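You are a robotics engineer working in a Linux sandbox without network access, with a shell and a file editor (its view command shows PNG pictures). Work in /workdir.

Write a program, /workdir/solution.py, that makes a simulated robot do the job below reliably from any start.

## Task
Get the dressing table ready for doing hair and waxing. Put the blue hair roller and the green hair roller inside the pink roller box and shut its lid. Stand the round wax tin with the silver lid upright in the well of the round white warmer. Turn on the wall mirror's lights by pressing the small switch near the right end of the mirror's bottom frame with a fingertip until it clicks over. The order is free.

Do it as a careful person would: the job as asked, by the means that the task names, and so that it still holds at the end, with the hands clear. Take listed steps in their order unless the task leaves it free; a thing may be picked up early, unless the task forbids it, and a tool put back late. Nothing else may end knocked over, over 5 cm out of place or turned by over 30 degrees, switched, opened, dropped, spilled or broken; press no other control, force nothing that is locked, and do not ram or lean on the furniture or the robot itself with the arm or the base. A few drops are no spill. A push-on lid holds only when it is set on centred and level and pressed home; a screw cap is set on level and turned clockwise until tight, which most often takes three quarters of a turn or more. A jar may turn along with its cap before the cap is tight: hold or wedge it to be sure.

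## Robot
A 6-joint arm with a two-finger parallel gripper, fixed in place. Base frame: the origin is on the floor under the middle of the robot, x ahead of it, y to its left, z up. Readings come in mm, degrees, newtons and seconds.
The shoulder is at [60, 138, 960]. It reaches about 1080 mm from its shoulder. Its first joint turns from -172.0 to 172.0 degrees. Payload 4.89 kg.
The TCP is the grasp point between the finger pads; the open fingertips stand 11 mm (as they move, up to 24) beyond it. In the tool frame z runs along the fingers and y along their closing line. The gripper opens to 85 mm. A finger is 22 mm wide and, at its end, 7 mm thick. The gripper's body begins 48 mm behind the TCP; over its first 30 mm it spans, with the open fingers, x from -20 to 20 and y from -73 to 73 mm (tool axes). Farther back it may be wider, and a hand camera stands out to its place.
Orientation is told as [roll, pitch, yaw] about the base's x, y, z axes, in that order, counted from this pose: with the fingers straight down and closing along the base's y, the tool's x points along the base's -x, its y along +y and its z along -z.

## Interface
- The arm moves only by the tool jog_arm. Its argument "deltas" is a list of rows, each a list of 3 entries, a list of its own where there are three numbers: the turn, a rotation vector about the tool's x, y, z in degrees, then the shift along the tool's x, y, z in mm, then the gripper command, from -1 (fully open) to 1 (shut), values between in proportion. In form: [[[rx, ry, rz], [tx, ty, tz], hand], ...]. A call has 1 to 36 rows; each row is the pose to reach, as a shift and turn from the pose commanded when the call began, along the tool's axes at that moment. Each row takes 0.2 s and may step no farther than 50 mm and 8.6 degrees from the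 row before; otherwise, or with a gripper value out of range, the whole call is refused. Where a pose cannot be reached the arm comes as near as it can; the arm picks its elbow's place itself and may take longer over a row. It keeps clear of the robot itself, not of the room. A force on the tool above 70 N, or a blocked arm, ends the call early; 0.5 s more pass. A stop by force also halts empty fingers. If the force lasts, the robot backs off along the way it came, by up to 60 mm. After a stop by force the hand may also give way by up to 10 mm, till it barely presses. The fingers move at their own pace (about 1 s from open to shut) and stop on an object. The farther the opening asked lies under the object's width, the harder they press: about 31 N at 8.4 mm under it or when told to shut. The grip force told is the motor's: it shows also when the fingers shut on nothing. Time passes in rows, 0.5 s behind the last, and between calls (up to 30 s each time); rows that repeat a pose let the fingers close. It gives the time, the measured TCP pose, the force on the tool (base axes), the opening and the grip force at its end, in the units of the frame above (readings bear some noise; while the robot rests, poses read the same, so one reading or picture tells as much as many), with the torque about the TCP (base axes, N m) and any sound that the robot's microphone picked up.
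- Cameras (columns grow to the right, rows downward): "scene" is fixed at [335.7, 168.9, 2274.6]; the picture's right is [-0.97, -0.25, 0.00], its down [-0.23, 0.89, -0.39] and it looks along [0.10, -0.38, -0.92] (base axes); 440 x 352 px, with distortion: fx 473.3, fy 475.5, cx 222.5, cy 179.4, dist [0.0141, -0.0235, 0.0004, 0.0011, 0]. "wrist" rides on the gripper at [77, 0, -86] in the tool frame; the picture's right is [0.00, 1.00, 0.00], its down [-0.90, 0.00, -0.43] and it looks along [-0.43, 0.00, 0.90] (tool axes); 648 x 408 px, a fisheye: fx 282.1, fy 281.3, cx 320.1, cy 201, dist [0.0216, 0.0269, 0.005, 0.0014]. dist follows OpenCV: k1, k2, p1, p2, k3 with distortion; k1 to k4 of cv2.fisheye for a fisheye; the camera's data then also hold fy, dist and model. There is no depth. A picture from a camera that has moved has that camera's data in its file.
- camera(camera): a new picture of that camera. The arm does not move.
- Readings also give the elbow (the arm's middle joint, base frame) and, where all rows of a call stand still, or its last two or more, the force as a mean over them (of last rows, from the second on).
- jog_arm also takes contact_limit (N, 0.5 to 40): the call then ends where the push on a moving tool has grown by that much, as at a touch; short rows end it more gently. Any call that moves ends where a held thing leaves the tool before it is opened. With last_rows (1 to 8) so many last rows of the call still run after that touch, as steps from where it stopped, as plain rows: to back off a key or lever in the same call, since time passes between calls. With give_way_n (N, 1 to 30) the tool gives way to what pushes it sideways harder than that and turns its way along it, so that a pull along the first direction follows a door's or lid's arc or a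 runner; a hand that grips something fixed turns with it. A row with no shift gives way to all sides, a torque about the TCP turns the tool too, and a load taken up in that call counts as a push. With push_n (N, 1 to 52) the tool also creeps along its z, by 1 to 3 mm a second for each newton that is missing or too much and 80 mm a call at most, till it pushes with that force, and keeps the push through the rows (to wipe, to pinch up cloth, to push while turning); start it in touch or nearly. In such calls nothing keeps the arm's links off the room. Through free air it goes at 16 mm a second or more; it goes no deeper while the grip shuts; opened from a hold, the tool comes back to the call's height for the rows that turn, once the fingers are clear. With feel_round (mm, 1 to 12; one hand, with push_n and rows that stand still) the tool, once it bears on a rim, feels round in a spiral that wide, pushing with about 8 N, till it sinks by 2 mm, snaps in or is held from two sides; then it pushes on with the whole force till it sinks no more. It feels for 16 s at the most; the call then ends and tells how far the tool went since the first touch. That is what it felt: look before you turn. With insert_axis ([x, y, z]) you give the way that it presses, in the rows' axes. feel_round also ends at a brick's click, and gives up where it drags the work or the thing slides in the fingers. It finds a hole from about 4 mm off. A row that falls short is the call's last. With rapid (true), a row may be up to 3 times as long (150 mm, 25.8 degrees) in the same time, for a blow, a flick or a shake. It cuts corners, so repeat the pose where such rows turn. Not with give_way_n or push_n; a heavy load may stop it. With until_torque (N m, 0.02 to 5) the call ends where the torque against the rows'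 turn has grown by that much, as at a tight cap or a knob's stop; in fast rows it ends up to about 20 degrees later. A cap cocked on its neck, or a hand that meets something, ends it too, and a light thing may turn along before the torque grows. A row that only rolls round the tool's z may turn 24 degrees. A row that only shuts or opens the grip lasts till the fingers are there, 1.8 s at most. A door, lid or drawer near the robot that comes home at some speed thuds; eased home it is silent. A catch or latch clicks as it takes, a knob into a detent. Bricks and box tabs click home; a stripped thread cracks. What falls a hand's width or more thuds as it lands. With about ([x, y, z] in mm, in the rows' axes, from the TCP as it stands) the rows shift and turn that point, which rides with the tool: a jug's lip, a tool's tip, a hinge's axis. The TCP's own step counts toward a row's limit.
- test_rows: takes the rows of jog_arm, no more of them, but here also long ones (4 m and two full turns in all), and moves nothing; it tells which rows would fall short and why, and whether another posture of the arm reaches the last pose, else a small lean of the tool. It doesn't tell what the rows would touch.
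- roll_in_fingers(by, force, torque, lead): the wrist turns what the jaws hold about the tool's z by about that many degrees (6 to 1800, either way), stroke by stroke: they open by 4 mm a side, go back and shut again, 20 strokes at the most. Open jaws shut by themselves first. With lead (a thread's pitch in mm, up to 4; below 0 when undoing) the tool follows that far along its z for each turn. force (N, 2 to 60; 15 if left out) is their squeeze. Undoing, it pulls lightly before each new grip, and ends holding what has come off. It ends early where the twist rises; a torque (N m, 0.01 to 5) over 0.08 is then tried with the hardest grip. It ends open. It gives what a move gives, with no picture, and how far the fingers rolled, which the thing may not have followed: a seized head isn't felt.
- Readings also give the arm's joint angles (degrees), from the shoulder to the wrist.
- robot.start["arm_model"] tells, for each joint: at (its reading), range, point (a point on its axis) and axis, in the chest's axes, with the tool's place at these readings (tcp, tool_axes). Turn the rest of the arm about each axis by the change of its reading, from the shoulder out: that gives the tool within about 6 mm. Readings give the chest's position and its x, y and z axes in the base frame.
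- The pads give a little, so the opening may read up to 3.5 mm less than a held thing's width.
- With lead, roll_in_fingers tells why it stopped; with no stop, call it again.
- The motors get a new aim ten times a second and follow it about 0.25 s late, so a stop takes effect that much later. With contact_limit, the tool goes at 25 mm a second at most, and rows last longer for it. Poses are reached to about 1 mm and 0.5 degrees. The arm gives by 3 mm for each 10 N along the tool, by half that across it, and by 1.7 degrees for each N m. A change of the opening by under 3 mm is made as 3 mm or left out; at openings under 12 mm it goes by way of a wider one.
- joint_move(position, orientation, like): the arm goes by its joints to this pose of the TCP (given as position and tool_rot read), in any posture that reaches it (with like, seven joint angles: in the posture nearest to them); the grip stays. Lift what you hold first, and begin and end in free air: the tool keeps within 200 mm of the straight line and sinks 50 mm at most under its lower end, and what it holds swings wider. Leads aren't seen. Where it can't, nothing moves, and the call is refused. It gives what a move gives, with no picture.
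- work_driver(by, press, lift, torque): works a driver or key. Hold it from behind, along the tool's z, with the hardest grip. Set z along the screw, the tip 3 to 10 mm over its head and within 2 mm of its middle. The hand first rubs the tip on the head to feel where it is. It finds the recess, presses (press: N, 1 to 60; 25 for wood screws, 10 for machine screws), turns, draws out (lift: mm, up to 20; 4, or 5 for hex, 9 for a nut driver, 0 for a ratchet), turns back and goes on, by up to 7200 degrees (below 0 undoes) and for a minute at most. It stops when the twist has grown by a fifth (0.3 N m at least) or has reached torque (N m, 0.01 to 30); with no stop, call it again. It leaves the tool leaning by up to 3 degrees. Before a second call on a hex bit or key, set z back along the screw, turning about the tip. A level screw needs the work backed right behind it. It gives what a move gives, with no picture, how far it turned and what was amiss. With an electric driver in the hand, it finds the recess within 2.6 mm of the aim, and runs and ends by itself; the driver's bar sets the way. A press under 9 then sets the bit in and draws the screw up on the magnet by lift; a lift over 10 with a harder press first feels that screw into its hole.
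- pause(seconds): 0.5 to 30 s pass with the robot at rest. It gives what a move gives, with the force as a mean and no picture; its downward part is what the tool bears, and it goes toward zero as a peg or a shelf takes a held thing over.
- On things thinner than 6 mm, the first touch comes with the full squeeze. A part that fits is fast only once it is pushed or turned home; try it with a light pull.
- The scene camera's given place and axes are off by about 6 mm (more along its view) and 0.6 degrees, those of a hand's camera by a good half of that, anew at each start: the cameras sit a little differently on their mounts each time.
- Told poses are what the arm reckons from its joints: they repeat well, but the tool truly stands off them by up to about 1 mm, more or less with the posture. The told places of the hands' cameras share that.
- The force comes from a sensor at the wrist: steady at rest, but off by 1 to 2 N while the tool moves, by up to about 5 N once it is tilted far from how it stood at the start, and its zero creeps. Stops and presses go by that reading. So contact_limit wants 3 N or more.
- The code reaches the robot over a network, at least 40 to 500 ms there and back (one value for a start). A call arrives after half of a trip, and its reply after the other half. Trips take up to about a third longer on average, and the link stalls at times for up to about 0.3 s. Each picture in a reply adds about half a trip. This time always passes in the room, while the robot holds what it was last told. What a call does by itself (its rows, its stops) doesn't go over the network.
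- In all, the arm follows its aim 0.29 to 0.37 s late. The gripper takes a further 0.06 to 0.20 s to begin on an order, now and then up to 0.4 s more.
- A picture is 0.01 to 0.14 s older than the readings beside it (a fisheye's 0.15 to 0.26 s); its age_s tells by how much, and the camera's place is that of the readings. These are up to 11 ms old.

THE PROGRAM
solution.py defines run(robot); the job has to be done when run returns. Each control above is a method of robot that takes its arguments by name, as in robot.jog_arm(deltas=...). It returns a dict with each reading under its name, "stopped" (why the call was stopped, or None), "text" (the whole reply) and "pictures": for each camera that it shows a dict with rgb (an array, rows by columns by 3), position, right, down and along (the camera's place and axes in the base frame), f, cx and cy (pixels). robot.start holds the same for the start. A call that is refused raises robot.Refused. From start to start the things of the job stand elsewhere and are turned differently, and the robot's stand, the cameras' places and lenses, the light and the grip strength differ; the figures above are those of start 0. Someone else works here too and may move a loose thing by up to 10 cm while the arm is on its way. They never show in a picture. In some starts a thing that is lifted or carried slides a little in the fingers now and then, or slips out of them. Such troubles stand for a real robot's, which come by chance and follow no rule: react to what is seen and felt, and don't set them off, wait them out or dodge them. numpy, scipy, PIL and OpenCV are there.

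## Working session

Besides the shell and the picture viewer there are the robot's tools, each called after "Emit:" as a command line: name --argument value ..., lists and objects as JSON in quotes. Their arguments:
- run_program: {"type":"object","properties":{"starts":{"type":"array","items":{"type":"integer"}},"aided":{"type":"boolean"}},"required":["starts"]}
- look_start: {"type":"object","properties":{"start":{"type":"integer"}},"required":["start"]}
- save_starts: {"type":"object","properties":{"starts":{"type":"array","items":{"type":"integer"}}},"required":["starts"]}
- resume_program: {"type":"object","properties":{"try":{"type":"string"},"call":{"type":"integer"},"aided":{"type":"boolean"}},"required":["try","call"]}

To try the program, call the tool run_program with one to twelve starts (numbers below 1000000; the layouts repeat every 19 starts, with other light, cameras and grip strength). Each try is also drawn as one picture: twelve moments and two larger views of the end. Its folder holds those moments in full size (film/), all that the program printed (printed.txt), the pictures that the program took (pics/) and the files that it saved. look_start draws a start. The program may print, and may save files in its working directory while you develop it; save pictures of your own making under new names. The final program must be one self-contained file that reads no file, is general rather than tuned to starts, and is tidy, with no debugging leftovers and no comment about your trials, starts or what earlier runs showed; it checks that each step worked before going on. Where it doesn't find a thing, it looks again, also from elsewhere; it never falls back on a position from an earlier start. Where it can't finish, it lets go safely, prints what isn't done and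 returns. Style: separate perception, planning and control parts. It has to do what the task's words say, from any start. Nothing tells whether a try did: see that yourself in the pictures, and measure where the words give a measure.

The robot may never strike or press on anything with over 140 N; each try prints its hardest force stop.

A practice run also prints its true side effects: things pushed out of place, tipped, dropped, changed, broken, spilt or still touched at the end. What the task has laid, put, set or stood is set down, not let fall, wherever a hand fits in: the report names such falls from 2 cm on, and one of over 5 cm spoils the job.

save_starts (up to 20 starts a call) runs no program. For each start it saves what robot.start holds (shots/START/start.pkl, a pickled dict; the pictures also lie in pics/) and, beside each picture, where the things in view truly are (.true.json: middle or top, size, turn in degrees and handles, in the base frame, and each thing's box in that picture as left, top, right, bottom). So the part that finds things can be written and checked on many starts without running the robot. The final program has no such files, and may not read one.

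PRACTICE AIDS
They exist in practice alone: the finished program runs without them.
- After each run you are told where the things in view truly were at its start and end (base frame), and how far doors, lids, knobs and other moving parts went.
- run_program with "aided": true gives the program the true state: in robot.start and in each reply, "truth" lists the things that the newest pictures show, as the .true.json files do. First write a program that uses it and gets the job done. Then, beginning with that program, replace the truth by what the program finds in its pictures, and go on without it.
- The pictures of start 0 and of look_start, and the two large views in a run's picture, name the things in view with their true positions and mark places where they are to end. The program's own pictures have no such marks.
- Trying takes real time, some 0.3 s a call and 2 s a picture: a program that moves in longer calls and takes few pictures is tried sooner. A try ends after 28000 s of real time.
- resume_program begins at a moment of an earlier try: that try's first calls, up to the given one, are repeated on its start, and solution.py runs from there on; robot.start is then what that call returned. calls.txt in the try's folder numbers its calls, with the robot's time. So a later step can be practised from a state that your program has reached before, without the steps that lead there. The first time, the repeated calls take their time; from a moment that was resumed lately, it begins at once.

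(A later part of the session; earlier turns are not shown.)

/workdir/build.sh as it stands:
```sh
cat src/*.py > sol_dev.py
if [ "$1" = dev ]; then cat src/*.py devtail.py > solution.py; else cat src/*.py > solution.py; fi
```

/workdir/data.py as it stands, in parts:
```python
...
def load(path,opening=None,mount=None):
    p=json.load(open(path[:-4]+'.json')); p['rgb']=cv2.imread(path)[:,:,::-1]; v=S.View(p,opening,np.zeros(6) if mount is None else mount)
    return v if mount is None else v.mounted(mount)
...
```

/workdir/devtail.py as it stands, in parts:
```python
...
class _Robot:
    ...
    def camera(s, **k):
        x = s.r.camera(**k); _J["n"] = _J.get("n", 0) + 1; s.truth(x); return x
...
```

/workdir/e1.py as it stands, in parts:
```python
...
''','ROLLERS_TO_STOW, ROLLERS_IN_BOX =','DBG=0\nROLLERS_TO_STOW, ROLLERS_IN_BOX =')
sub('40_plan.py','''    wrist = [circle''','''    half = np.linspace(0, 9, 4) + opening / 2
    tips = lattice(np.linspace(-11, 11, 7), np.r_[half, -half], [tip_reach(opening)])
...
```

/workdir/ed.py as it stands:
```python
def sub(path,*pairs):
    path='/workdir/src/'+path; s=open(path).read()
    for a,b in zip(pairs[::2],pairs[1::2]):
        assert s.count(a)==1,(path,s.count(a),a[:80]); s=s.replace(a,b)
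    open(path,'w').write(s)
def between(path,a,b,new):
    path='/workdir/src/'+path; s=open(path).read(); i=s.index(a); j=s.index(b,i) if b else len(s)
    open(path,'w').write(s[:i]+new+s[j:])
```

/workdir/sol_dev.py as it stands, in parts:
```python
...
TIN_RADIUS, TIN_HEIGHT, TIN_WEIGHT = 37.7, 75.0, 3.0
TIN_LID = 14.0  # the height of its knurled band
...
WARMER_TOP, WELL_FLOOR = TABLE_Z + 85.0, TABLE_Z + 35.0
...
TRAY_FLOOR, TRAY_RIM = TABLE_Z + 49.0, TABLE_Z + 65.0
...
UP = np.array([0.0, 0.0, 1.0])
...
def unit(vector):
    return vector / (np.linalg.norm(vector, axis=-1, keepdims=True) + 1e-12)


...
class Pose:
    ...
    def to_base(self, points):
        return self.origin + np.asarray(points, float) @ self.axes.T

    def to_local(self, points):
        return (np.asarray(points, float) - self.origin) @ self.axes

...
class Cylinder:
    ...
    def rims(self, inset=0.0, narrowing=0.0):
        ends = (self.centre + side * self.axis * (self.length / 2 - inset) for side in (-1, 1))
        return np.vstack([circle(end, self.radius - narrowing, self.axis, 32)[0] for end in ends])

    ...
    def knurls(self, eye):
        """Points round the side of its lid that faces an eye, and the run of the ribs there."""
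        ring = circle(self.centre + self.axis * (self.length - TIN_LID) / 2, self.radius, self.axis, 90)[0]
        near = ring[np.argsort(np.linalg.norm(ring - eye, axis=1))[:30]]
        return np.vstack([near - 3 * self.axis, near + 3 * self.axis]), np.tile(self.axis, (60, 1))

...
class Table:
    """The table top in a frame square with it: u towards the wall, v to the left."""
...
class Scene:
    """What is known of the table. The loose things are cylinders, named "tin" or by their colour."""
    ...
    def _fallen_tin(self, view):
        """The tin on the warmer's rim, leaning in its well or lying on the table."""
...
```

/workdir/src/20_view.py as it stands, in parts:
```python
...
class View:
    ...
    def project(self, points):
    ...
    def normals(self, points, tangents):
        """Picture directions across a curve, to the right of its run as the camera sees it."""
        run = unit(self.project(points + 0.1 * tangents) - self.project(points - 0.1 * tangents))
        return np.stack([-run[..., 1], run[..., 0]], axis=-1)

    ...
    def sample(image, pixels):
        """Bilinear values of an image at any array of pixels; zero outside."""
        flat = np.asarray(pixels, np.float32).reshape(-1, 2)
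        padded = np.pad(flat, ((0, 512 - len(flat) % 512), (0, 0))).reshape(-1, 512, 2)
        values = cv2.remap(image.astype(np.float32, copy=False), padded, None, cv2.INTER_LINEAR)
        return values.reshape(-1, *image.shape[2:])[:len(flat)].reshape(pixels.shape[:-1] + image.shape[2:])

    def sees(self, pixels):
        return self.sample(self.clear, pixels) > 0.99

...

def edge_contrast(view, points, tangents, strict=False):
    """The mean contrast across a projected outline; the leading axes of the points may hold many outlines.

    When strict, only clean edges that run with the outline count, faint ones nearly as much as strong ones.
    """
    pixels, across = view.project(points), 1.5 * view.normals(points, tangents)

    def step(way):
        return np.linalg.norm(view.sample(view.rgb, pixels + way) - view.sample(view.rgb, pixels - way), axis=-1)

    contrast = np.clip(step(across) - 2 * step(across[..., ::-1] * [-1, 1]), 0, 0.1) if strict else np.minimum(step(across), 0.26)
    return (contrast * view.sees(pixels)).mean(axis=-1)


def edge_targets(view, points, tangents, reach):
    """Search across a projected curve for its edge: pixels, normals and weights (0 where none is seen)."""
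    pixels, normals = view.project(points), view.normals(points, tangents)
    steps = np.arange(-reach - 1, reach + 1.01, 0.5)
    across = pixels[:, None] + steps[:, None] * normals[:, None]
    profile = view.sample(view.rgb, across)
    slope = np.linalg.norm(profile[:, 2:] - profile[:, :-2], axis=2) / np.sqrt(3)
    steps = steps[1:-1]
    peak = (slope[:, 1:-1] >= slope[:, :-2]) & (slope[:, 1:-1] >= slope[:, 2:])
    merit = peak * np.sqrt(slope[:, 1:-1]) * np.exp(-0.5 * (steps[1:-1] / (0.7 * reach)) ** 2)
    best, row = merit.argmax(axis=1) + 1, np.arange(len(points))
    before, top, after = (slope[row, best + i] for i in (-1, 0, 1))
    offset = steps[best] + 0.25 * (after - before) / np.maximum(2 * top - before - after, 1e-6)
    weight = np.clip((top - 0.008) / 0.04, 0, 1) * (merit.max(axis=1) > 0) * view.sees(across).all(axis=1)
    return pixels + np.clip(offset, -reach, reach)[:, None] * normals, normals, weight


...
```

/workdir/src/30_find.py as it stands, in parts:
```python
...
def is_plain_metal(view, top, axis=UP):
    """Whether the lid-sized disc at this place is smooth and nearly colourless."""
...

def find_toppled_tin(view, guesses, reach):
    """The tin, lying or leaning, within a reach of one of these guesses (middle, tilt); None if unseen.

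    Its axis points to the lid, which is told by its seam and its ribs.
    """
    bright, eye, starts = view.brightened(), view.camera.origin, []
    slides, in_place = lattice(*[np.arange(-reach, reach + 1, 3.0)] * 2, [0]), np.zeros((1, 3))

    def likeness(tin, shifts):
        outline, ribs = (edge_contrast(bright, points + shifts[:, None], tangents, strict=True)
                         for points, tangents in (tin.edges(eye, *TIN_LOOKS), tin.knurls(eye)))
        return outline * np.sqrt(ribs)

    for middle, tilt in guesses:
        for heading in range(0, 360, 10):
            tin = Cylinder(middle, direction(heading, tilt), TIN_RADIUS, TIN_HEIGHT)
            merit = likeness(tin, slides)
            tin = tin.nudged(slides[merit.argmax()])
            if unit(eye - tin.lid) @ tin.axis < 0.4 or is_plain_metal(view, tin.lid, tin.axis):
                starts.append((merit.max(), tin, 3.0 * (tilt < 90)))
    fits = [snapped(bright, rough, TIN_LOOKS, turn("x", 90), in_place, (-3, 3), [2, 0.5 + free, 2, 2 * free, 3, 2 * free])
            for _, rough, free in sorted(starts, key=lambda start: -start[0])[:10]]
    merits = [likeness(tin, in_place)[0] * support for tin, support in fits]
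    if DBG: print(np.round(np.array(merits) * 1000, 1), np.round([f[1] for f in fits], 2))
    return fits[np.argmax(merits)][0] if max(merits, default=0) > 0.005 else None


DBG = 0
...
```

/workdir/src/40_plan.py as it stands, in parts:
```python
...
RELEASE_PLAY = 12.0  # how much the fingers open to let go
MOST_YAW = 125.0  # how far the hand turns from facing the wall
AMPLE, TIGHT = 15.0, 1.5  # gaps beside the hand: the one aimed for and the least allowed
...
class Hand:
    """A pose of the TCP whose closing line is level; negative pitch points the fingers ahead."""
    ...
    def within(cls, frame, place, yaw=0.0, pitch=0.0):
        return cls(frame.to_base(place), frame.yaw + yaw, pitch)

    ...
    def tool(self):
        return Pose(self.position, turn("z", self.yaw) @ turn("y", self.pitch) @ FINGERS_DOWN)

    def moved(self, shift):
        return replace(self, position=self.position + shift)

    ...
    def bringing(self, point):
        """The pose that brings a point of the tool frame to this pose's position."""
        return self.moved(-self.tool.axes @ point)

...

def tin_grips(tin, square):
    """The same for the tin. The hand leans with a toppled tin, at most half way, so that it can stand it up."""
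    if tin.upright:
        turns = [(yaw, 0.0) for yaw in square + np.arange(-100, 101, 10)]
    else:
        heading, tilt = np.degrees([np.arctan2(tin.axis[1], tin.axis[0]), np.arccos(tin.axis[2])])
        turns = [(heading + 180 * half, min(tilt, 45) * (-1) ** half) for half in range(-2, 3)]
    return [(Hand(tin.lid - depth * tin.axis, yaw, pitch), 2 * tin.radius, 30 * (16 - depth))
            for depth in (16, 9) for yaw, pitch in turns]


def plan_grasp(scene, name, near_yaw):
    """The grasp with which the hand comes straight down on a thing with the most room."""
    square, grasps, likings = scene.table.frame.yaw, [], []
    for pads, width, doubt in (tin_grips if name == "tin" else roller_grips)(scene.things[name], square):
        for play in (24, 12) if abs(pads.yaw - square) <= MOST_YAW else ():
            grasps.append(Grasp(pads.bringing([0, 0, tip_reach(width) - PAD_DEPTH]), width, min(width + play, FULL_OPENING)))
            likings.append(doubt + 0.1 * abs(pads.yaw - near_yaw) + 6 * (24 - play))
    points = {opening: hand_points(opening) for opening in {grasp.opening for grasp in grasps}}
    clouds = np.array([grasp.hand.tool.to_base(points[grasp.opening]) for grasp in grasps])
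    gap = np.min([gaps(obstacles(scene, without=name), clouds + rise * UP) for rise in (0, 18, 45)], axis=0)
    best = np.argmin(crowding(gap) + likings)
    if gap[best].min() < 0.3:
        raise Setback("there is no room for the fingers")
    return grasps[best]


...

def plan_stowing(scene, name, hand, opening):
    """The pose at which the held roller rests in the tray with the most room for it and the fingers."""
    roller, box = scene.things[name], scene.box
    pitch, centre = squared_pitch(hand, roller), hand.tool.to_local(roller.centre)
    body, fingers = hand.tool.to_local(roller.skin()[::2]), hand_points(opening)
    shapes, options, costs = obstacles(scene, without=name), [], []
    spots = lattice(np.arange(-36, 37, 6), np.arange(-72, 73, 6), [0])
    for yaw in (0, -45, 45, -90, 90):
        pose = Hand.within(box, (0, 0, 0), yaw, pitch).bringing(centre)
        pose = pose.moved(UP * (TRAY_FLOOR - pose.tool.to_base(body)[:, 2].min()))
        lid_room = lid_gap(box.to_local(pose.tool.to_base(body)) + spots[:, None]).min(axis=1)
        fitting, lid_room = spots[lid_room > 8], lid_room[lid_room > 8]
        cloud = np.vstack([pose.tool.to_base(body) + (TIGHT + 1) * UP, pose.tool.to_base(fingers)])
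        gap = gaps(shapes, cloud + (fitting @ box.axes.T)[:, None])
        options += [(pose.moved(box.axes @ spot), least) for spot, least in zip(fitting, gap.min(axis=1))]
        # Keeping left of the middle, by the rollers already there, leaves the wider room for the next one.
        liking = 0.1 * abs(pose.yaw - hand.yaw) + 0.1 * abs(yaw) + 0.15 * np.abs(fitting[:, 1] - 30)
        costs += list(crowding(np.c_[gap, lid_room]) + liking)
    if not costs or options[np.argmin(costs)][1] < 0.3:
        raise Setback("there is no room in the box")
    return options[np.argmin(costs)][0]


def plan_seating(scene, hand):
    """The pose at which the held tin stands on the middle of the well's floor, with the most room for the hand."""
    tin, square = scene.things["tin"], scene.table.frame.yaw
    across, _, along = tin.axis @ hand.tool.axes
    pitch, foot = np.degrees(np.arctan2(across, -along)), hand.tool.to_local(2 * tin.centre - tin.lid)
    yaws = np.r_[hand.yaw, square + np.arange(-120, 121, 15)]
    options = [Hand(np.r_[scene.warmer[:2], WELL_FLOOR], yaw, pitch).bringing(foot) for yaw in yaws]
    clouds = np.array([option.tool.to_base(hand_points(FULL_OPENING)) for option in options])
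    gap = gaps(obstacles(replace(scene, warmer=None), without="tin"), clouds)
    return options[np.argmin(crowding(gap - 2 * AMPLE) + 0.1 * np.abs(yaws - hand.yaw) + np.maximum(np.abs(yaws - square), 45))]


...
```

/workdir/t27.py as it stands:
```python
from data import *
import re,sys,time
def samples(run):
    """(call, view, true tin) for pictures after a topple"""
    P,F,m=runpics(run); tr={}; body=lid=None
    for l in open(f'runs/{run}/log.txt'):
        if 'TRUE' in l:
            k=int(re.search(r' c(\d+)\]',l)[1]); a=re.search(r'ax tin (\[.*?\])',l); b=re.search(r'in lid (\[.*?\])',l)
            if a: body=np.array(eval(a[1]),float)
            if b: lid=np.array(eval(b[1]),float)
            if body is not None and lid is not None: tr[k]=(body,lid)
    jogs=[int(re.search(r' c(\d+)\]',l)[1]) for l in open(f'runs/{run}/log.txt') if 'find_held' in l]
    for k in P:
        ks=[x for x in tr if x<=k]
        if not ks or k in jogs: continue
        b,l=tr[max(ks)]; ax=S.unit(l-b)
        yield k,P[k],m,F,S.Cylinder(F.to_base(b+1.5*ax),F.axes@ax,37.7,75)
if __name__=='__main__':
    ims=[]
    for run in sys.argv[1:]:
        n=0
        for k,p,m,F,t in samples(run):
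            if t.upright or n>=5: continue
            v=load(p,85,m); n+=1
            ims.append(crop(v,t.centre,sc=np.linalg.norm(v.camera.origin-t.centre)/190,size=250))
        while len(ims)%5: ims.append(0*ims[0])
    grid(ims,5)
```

View /workdir/v/a.png

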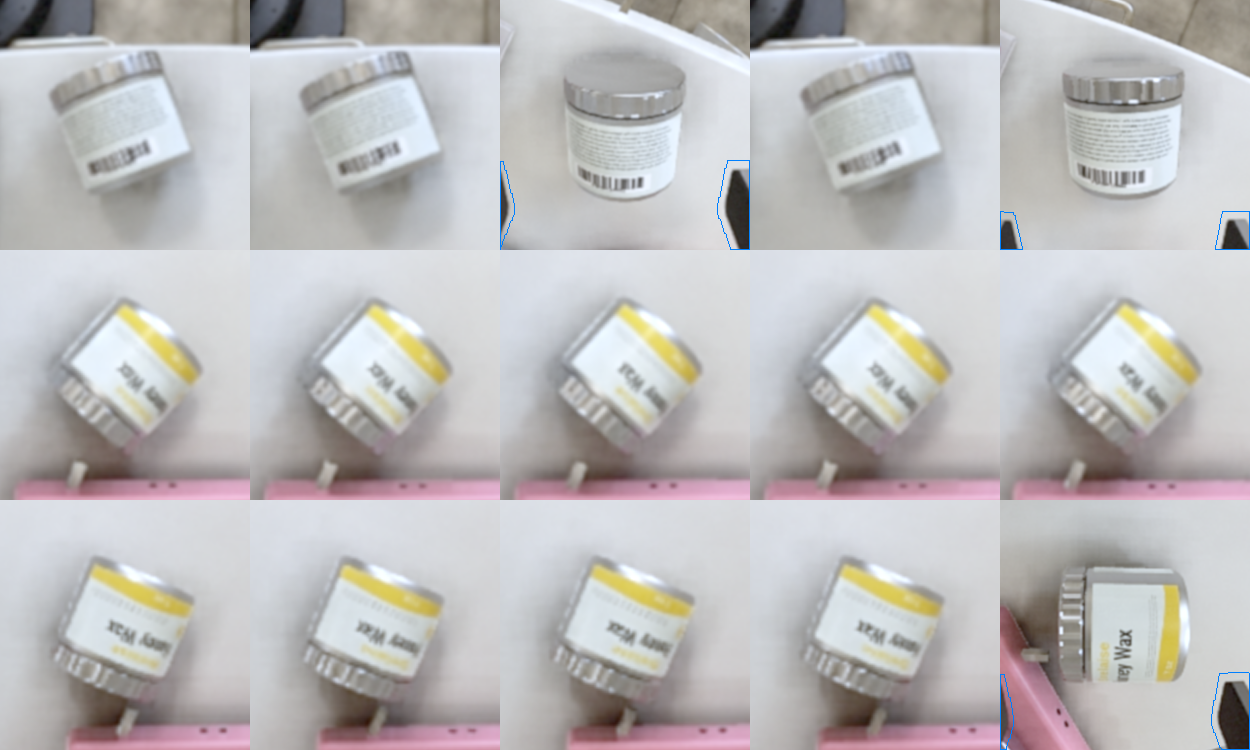

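```bash
cd /workdir && cat > e2.py <<'E'
from ed import *
between('20_view.py','def edge_contrast(','def edge_targets','''def contrast(view, pixels, way):
    return np.linalg.norm(view.sample(view.rgb, pixels + way) - view.sample(view.rgb, pixels - way), axis=-1)


def edge_contrast(view, points, tangents):
    """The mean contrast across a projected outline; the leading axes of the points may hold many outlines."""
    pixels = view.project(points)
    return (np.minimum(contrast(view, pixels, 1.5 * view.normals(points, tangents)), 0.26) * view.sees(pixels)).mean(axis=-1)


def clean_contrast(view, points, tangents):
    """The same over about 2 mm to each side, counting only edges that run with the outline, not print or clutter."""
    pixels, distance = view.project(points), np.linalg.norm(points - view.camera.origin, axis=-1, keepdims=True)
    across = np.maximum(1.8 * view.focal / distance, 1.5) * view.normals(points, tangents)
    excess = contrast(view, pixels, across) - 2 * contrast(view, pixels, across[..., ::-1] * [-1, 1])
    return (np.clip(excess, 0, 0.1) * view.sees(pixels)).mean(axis=-1)


''')
sub('30_find.py',"(edge_contrast(bright, points + shifts[:, None], tangents, strict=True)","(clean_contrast(bright, points + shifts[:, None], tangents)",
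"""            if unit(eye - tin.lid) @ tin.axis < 0.4 or is_plain_metal(view, tin.lid, tin.axis):
""","""            if shows_lid(view, tin):
""",
"def find_toppled_tin(view, guesses, reach):",'''def shows_lid(view, tin):
    """Whether a tin's lid is at the end where it is supposed: plain on top, and from the side darker than the label."""
    slant = unit(view.camera.origin - tin.lid) @ tin.axis
    band = tin.knurls(view.camera.origin)[0]
    lid, label = (np.median(view.sample(view.rgb, view.project(band - back * tin.axis)).max(axis=1))
                  for back in (0, TIN_HEIGHT - TIN_LID - 3))
    return (slant < 0.4 or is_plain_metal(view, tin.lid, tin.axis)) and (slant > 0.7 or lid < label)


def find_toppled_tin(view, guesses, reach):''',
"""    if DBG: print(np.round(np.array(merits) * 1000, 1), np.round([f[1] for f in fits], 2))
""","""    if merits: LAST.append((max(merits), *fits[np.argmax(merits)]))
""","DBG = 0","LAST = []")
between('40_plan.py','def tin_grips','def plan_grasp','''def tin_grips(tin, square):
    """The same for the tin. The hand leans with a toppled tin as far as it can, so that it can stand it up."""
    if tin.upright:
        turns = [(yaw, 0.0, 0.0) for yaw in square + np.arange(-100, 101, 10)]
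    else:
        heading, tilt = np.degrees([np.arctan2(tin.axis[1], tin.axis[0]), np.arccos(tin.axis[2])])
        turns = [(heading + 180 * half, (min(tilt, MOST_PITCH) - less) * (-1) ** half, 20 * less)
                 for half in range(-2, 3) for less in range(0, 41, 8)]
    return [(Hand(tin.lid - depth * tin.axis, yaw, pitch), 2 * tin.radius, doubt + 30 * (16 - depth))
            for depth in (16, 9) for yaw, pitch, doubt in turns]


''')
sub('40_plan.py',"MOST_YAW = 125.0  # how far the hand turns from facing the wall","MOST_YAW, MOST_PITCH = 125.0, 48.0  # how far the hand turns from facing the wall, and leans, to handle things")
between('40_plan.py','def plan_seating','    clouds = np.array([option','''def resting(pose, body, floor):
    """The pose over or under this one at which the lowest of these points of the tool frame touches a floor."""
    return pose.moved(UP * (floor - pose.tool.to_base(body)[:, 2].min()))


def plan_seating(scene, hand):
    """The pose at which the held tin stands in the middle of the well, with the most room for the hand."""
    tin, square = scene.things["tin"], scene.table.frame.yaw
    across, _, along = tin.axis @ hand.tool.axes
    pitch = np.clip(np.degrees(np.arctan2(across, -along)), -MOST_PITCH, MOST_PITCH)
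    middle, body = hand.tool.to_local(tin.centre - 15 * tin.axis), hand.tool.to_local(tin.rims())
    yaws = np.r_[hand.yaw, square + np.arange(-120, 121, 15)]
    options = [resting(Hand(scene.warmer, yaw, pitch).bringing(middle), body, WELL_FLOOR) for yaw in yaws]
''')
sub('40_plan.py','''        pose = Hand.within(box, (0, 0, 0), yaw, pitch).bringing(centre)
        pose = pose.moved(UP * (TRAY_FLOOR - pose.tool.to_base(body)[:, 2].min()))
''','''        pose = resting(Hand.within(box, (0, 0, 0), yaw, pitch).bringing(centre), body, TRAY_FLOOR)
''')
s=open('src/40_plan.py').read(); i=s.index('def resting('); j=s.index('def plan_seating'); blk=s[i:j]; s=s[:i]+s[j:]; s=s.replace('def plan_stowing(',blk+'def plan_stowing('); open('src/40_plan.py','w').write(s)
E
python3 e2.py && sh build.sh dev && cat > t28.py <<'E'
from t27 import *
from multiprocessing import Pool
def one(a):
    run,k,p,m,F,t=a
    sc=S.Scene(S.Table(F,-317,125),F,0.,F.to_base([13,-210,865])); v=load(p,85,m); S.LAST.clear()
    r=sc._fallen_tin(v); d=np.linalg.norm(v.camera.origin-t.centre); aw=t.centre[2]>890 or not t.upright
    def err(r): return f"{np.linalg.norm(r.centre-t.centre):.0f}mm/{np.degrees(np.arccos(min(1,r.axis@t.axis))):.0f}deg"
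    return run,k,aw,round(d),r and err(r),[(round(x[0]*1000,1),round(x[2],2),err(x[1])) for x in S.LAST]
if __name__=='__main__':
    jobs=[]
    for run in sys.argv[2:]:
        seen=[]
        for k,p,m,F,t in samples(run):
            aw=t.centre[2]>890 or not t.upright
            key=np.r_[json.load(open(p[:-4]+'.json'))['position'],t.centre]
            if aw!=(sys.argv[1]=='pos') or any(np.abs(key-x).max()<8 for x in seen): continue
            seen.append(key); jobs.append((run,k,p,m,F,t))
    with Pool(8) as P: R=P.map(one,jobs)
    if sys.argv[1]=='pos':
        for r in R:
            if r[4] or r[3]<380: print(r[0][:3]+r[0][9:],r[1],r[3],r[4],*[' '.join(map(str,x))+';' for x in r[5]])
    else:
        print(len(R),'negatives'); 
        for r in R:
            if r[4]: print(r)
        print(sorted([(float(x[0]),float(x[1])) for r in R for x in r[5]])[::-1][:15])
E
nproc; export OMP_NUM_THREADS=1; python3 t28.py pos 015_start9 016_start4 016_start5 016_start6 017_start1 017_start2 017_start7
```

```text
2
0159 89 381 3mm/2deg 6.2 0.7 3mm/2deg;
0159 93 361 3mm/2deg 3.1 0.41 205mm/54deg; 9.8 0.71 3mm/2deg;
0159 95 339 13mm/176deg 5.2 0.67 13mm/176deg;
0159 97 390 3mm/2deg 2.0 0.68 215mm/70deg; 8.9 0.84 3mm/2deg;
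0159 99 357 218mm/30deg 5.2 0.51 218mm/30deg;
0159 103 312 None 2.3 0.44 214mm/42deg; 1.2 0.36 113mm/137deg;
0159 105 285 None 1.9 0.39 216mm/66deg; 1.3 0.23 137mm/136deg;
0159 107 337 None 2.1 0.49 208mm/83deg; 1.3 0.33 107mm/53deg;
0164 59 347 None 4.2 0.56 15mm/20deg; 3.5 0.52 175mm/51deg;
0164 63 384 2mm/0deg 7.1 0.72 2mm/0deg;
0164 65 292 6mm/1deg 11.2 0.87 6mm/1deg;
0164 81 315 6mm/2deg 8.8 0.69 6mm/2deg;
0164 83 298 17mm/6deg 8.5 0.72 17mm/6deg;
0164 85 336 1mm/1deg 9.1 0.74 1mm/1deg;
0165 57 367 3mm/0deg
0165 61 299 1mm/0deg
0165 63 359 None 2.4 0.4 193mm/90deg;
0165 65 335 None 2.7 0.54 57mm/85deg; 3.9 0.48 219mm/90deg;
0165 67 255 1mm/0deg
0165 71 270 None 1.6 0.52 56mm/30deg; 1.3 0.3 194mm/90deg;
0165 73 245 2mm/0deg
0165 75 295 None 2.8 0.53 44mm/55deg; 1.1 0.34 271mm/90deg;
0166 71 385 6mm/0deg
0166 75 312 9mm/0deg
0166 79 343 5mm/0deg
0166 81 263 4mm/0deg
0166 85 288 None 3.3 0.57 50mm/43deg; 1.5 0.3 231mm/90deg;
0166 87 265 None 1.3 0.33 40mm/25deg; 2.6 0.42 186mm/90deg;
0166 89 314 None 2.5 0.49 45mm/31deg; 1.3 0.29 191mm/90deg;
0171 57 386 3mm/2deg 6.7 0.77 3mm/2deg;
0171 61 227 None 3.8 0.57 3mm/3deg;
0171 65 212 2mm/2deg 6.5 0.66 2mm/2deg;
0172 57 392 1mm/2deg 9.3 0.87 1mm/2deg;
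0177 57 394 2mm/3deg 7.2 0.86 2mm/3deg;
0177 65 228 3mm/2deg 0.8 0.44 260mm/110deg; 12.2 0.87 3mm/2deg;
```

```bash
cd /workdir; ls; wc -l src/*.py
```

```text
__pycache__
build.sh
data.py
dev.py
devtail.py
e1.py
e2.py
ed.py
lib0.py
m1.py
mont.py
mounts.pkl
moved.py
pics
quick.py
runs
sab.sh
sabotage.py
sheet.py
shots
sol_dev.py
solution.py
src
src_bak014
start0
summ.py
t1.py
t10.py
t11.py
t12.py
t13.py
t14.py
t15.py
t16.py
t17.py
t18.py
t19.py
t2.py
t20.py
t21.py
t22.py
t23.py
t24.py
t25.py
t26.py
t27.py
t28.py
t3.py
t4.py
t5.py
t6.py
t7.py
t8.py
t9.py
tinfeat.pkl
top.sh
topple.py
v
wt.py
   15 src/00_head.py
  228 src/10_geom.py
  281 src/20_view.py
  210 src/30_find.py
  104 src/32_rollers.py
   56 src/34_mirror.py
   90 src/36_scene.py
  273 src/40_plan.py
   88 src/50_control.py
  329 src/60_job.py
 1674 total
```

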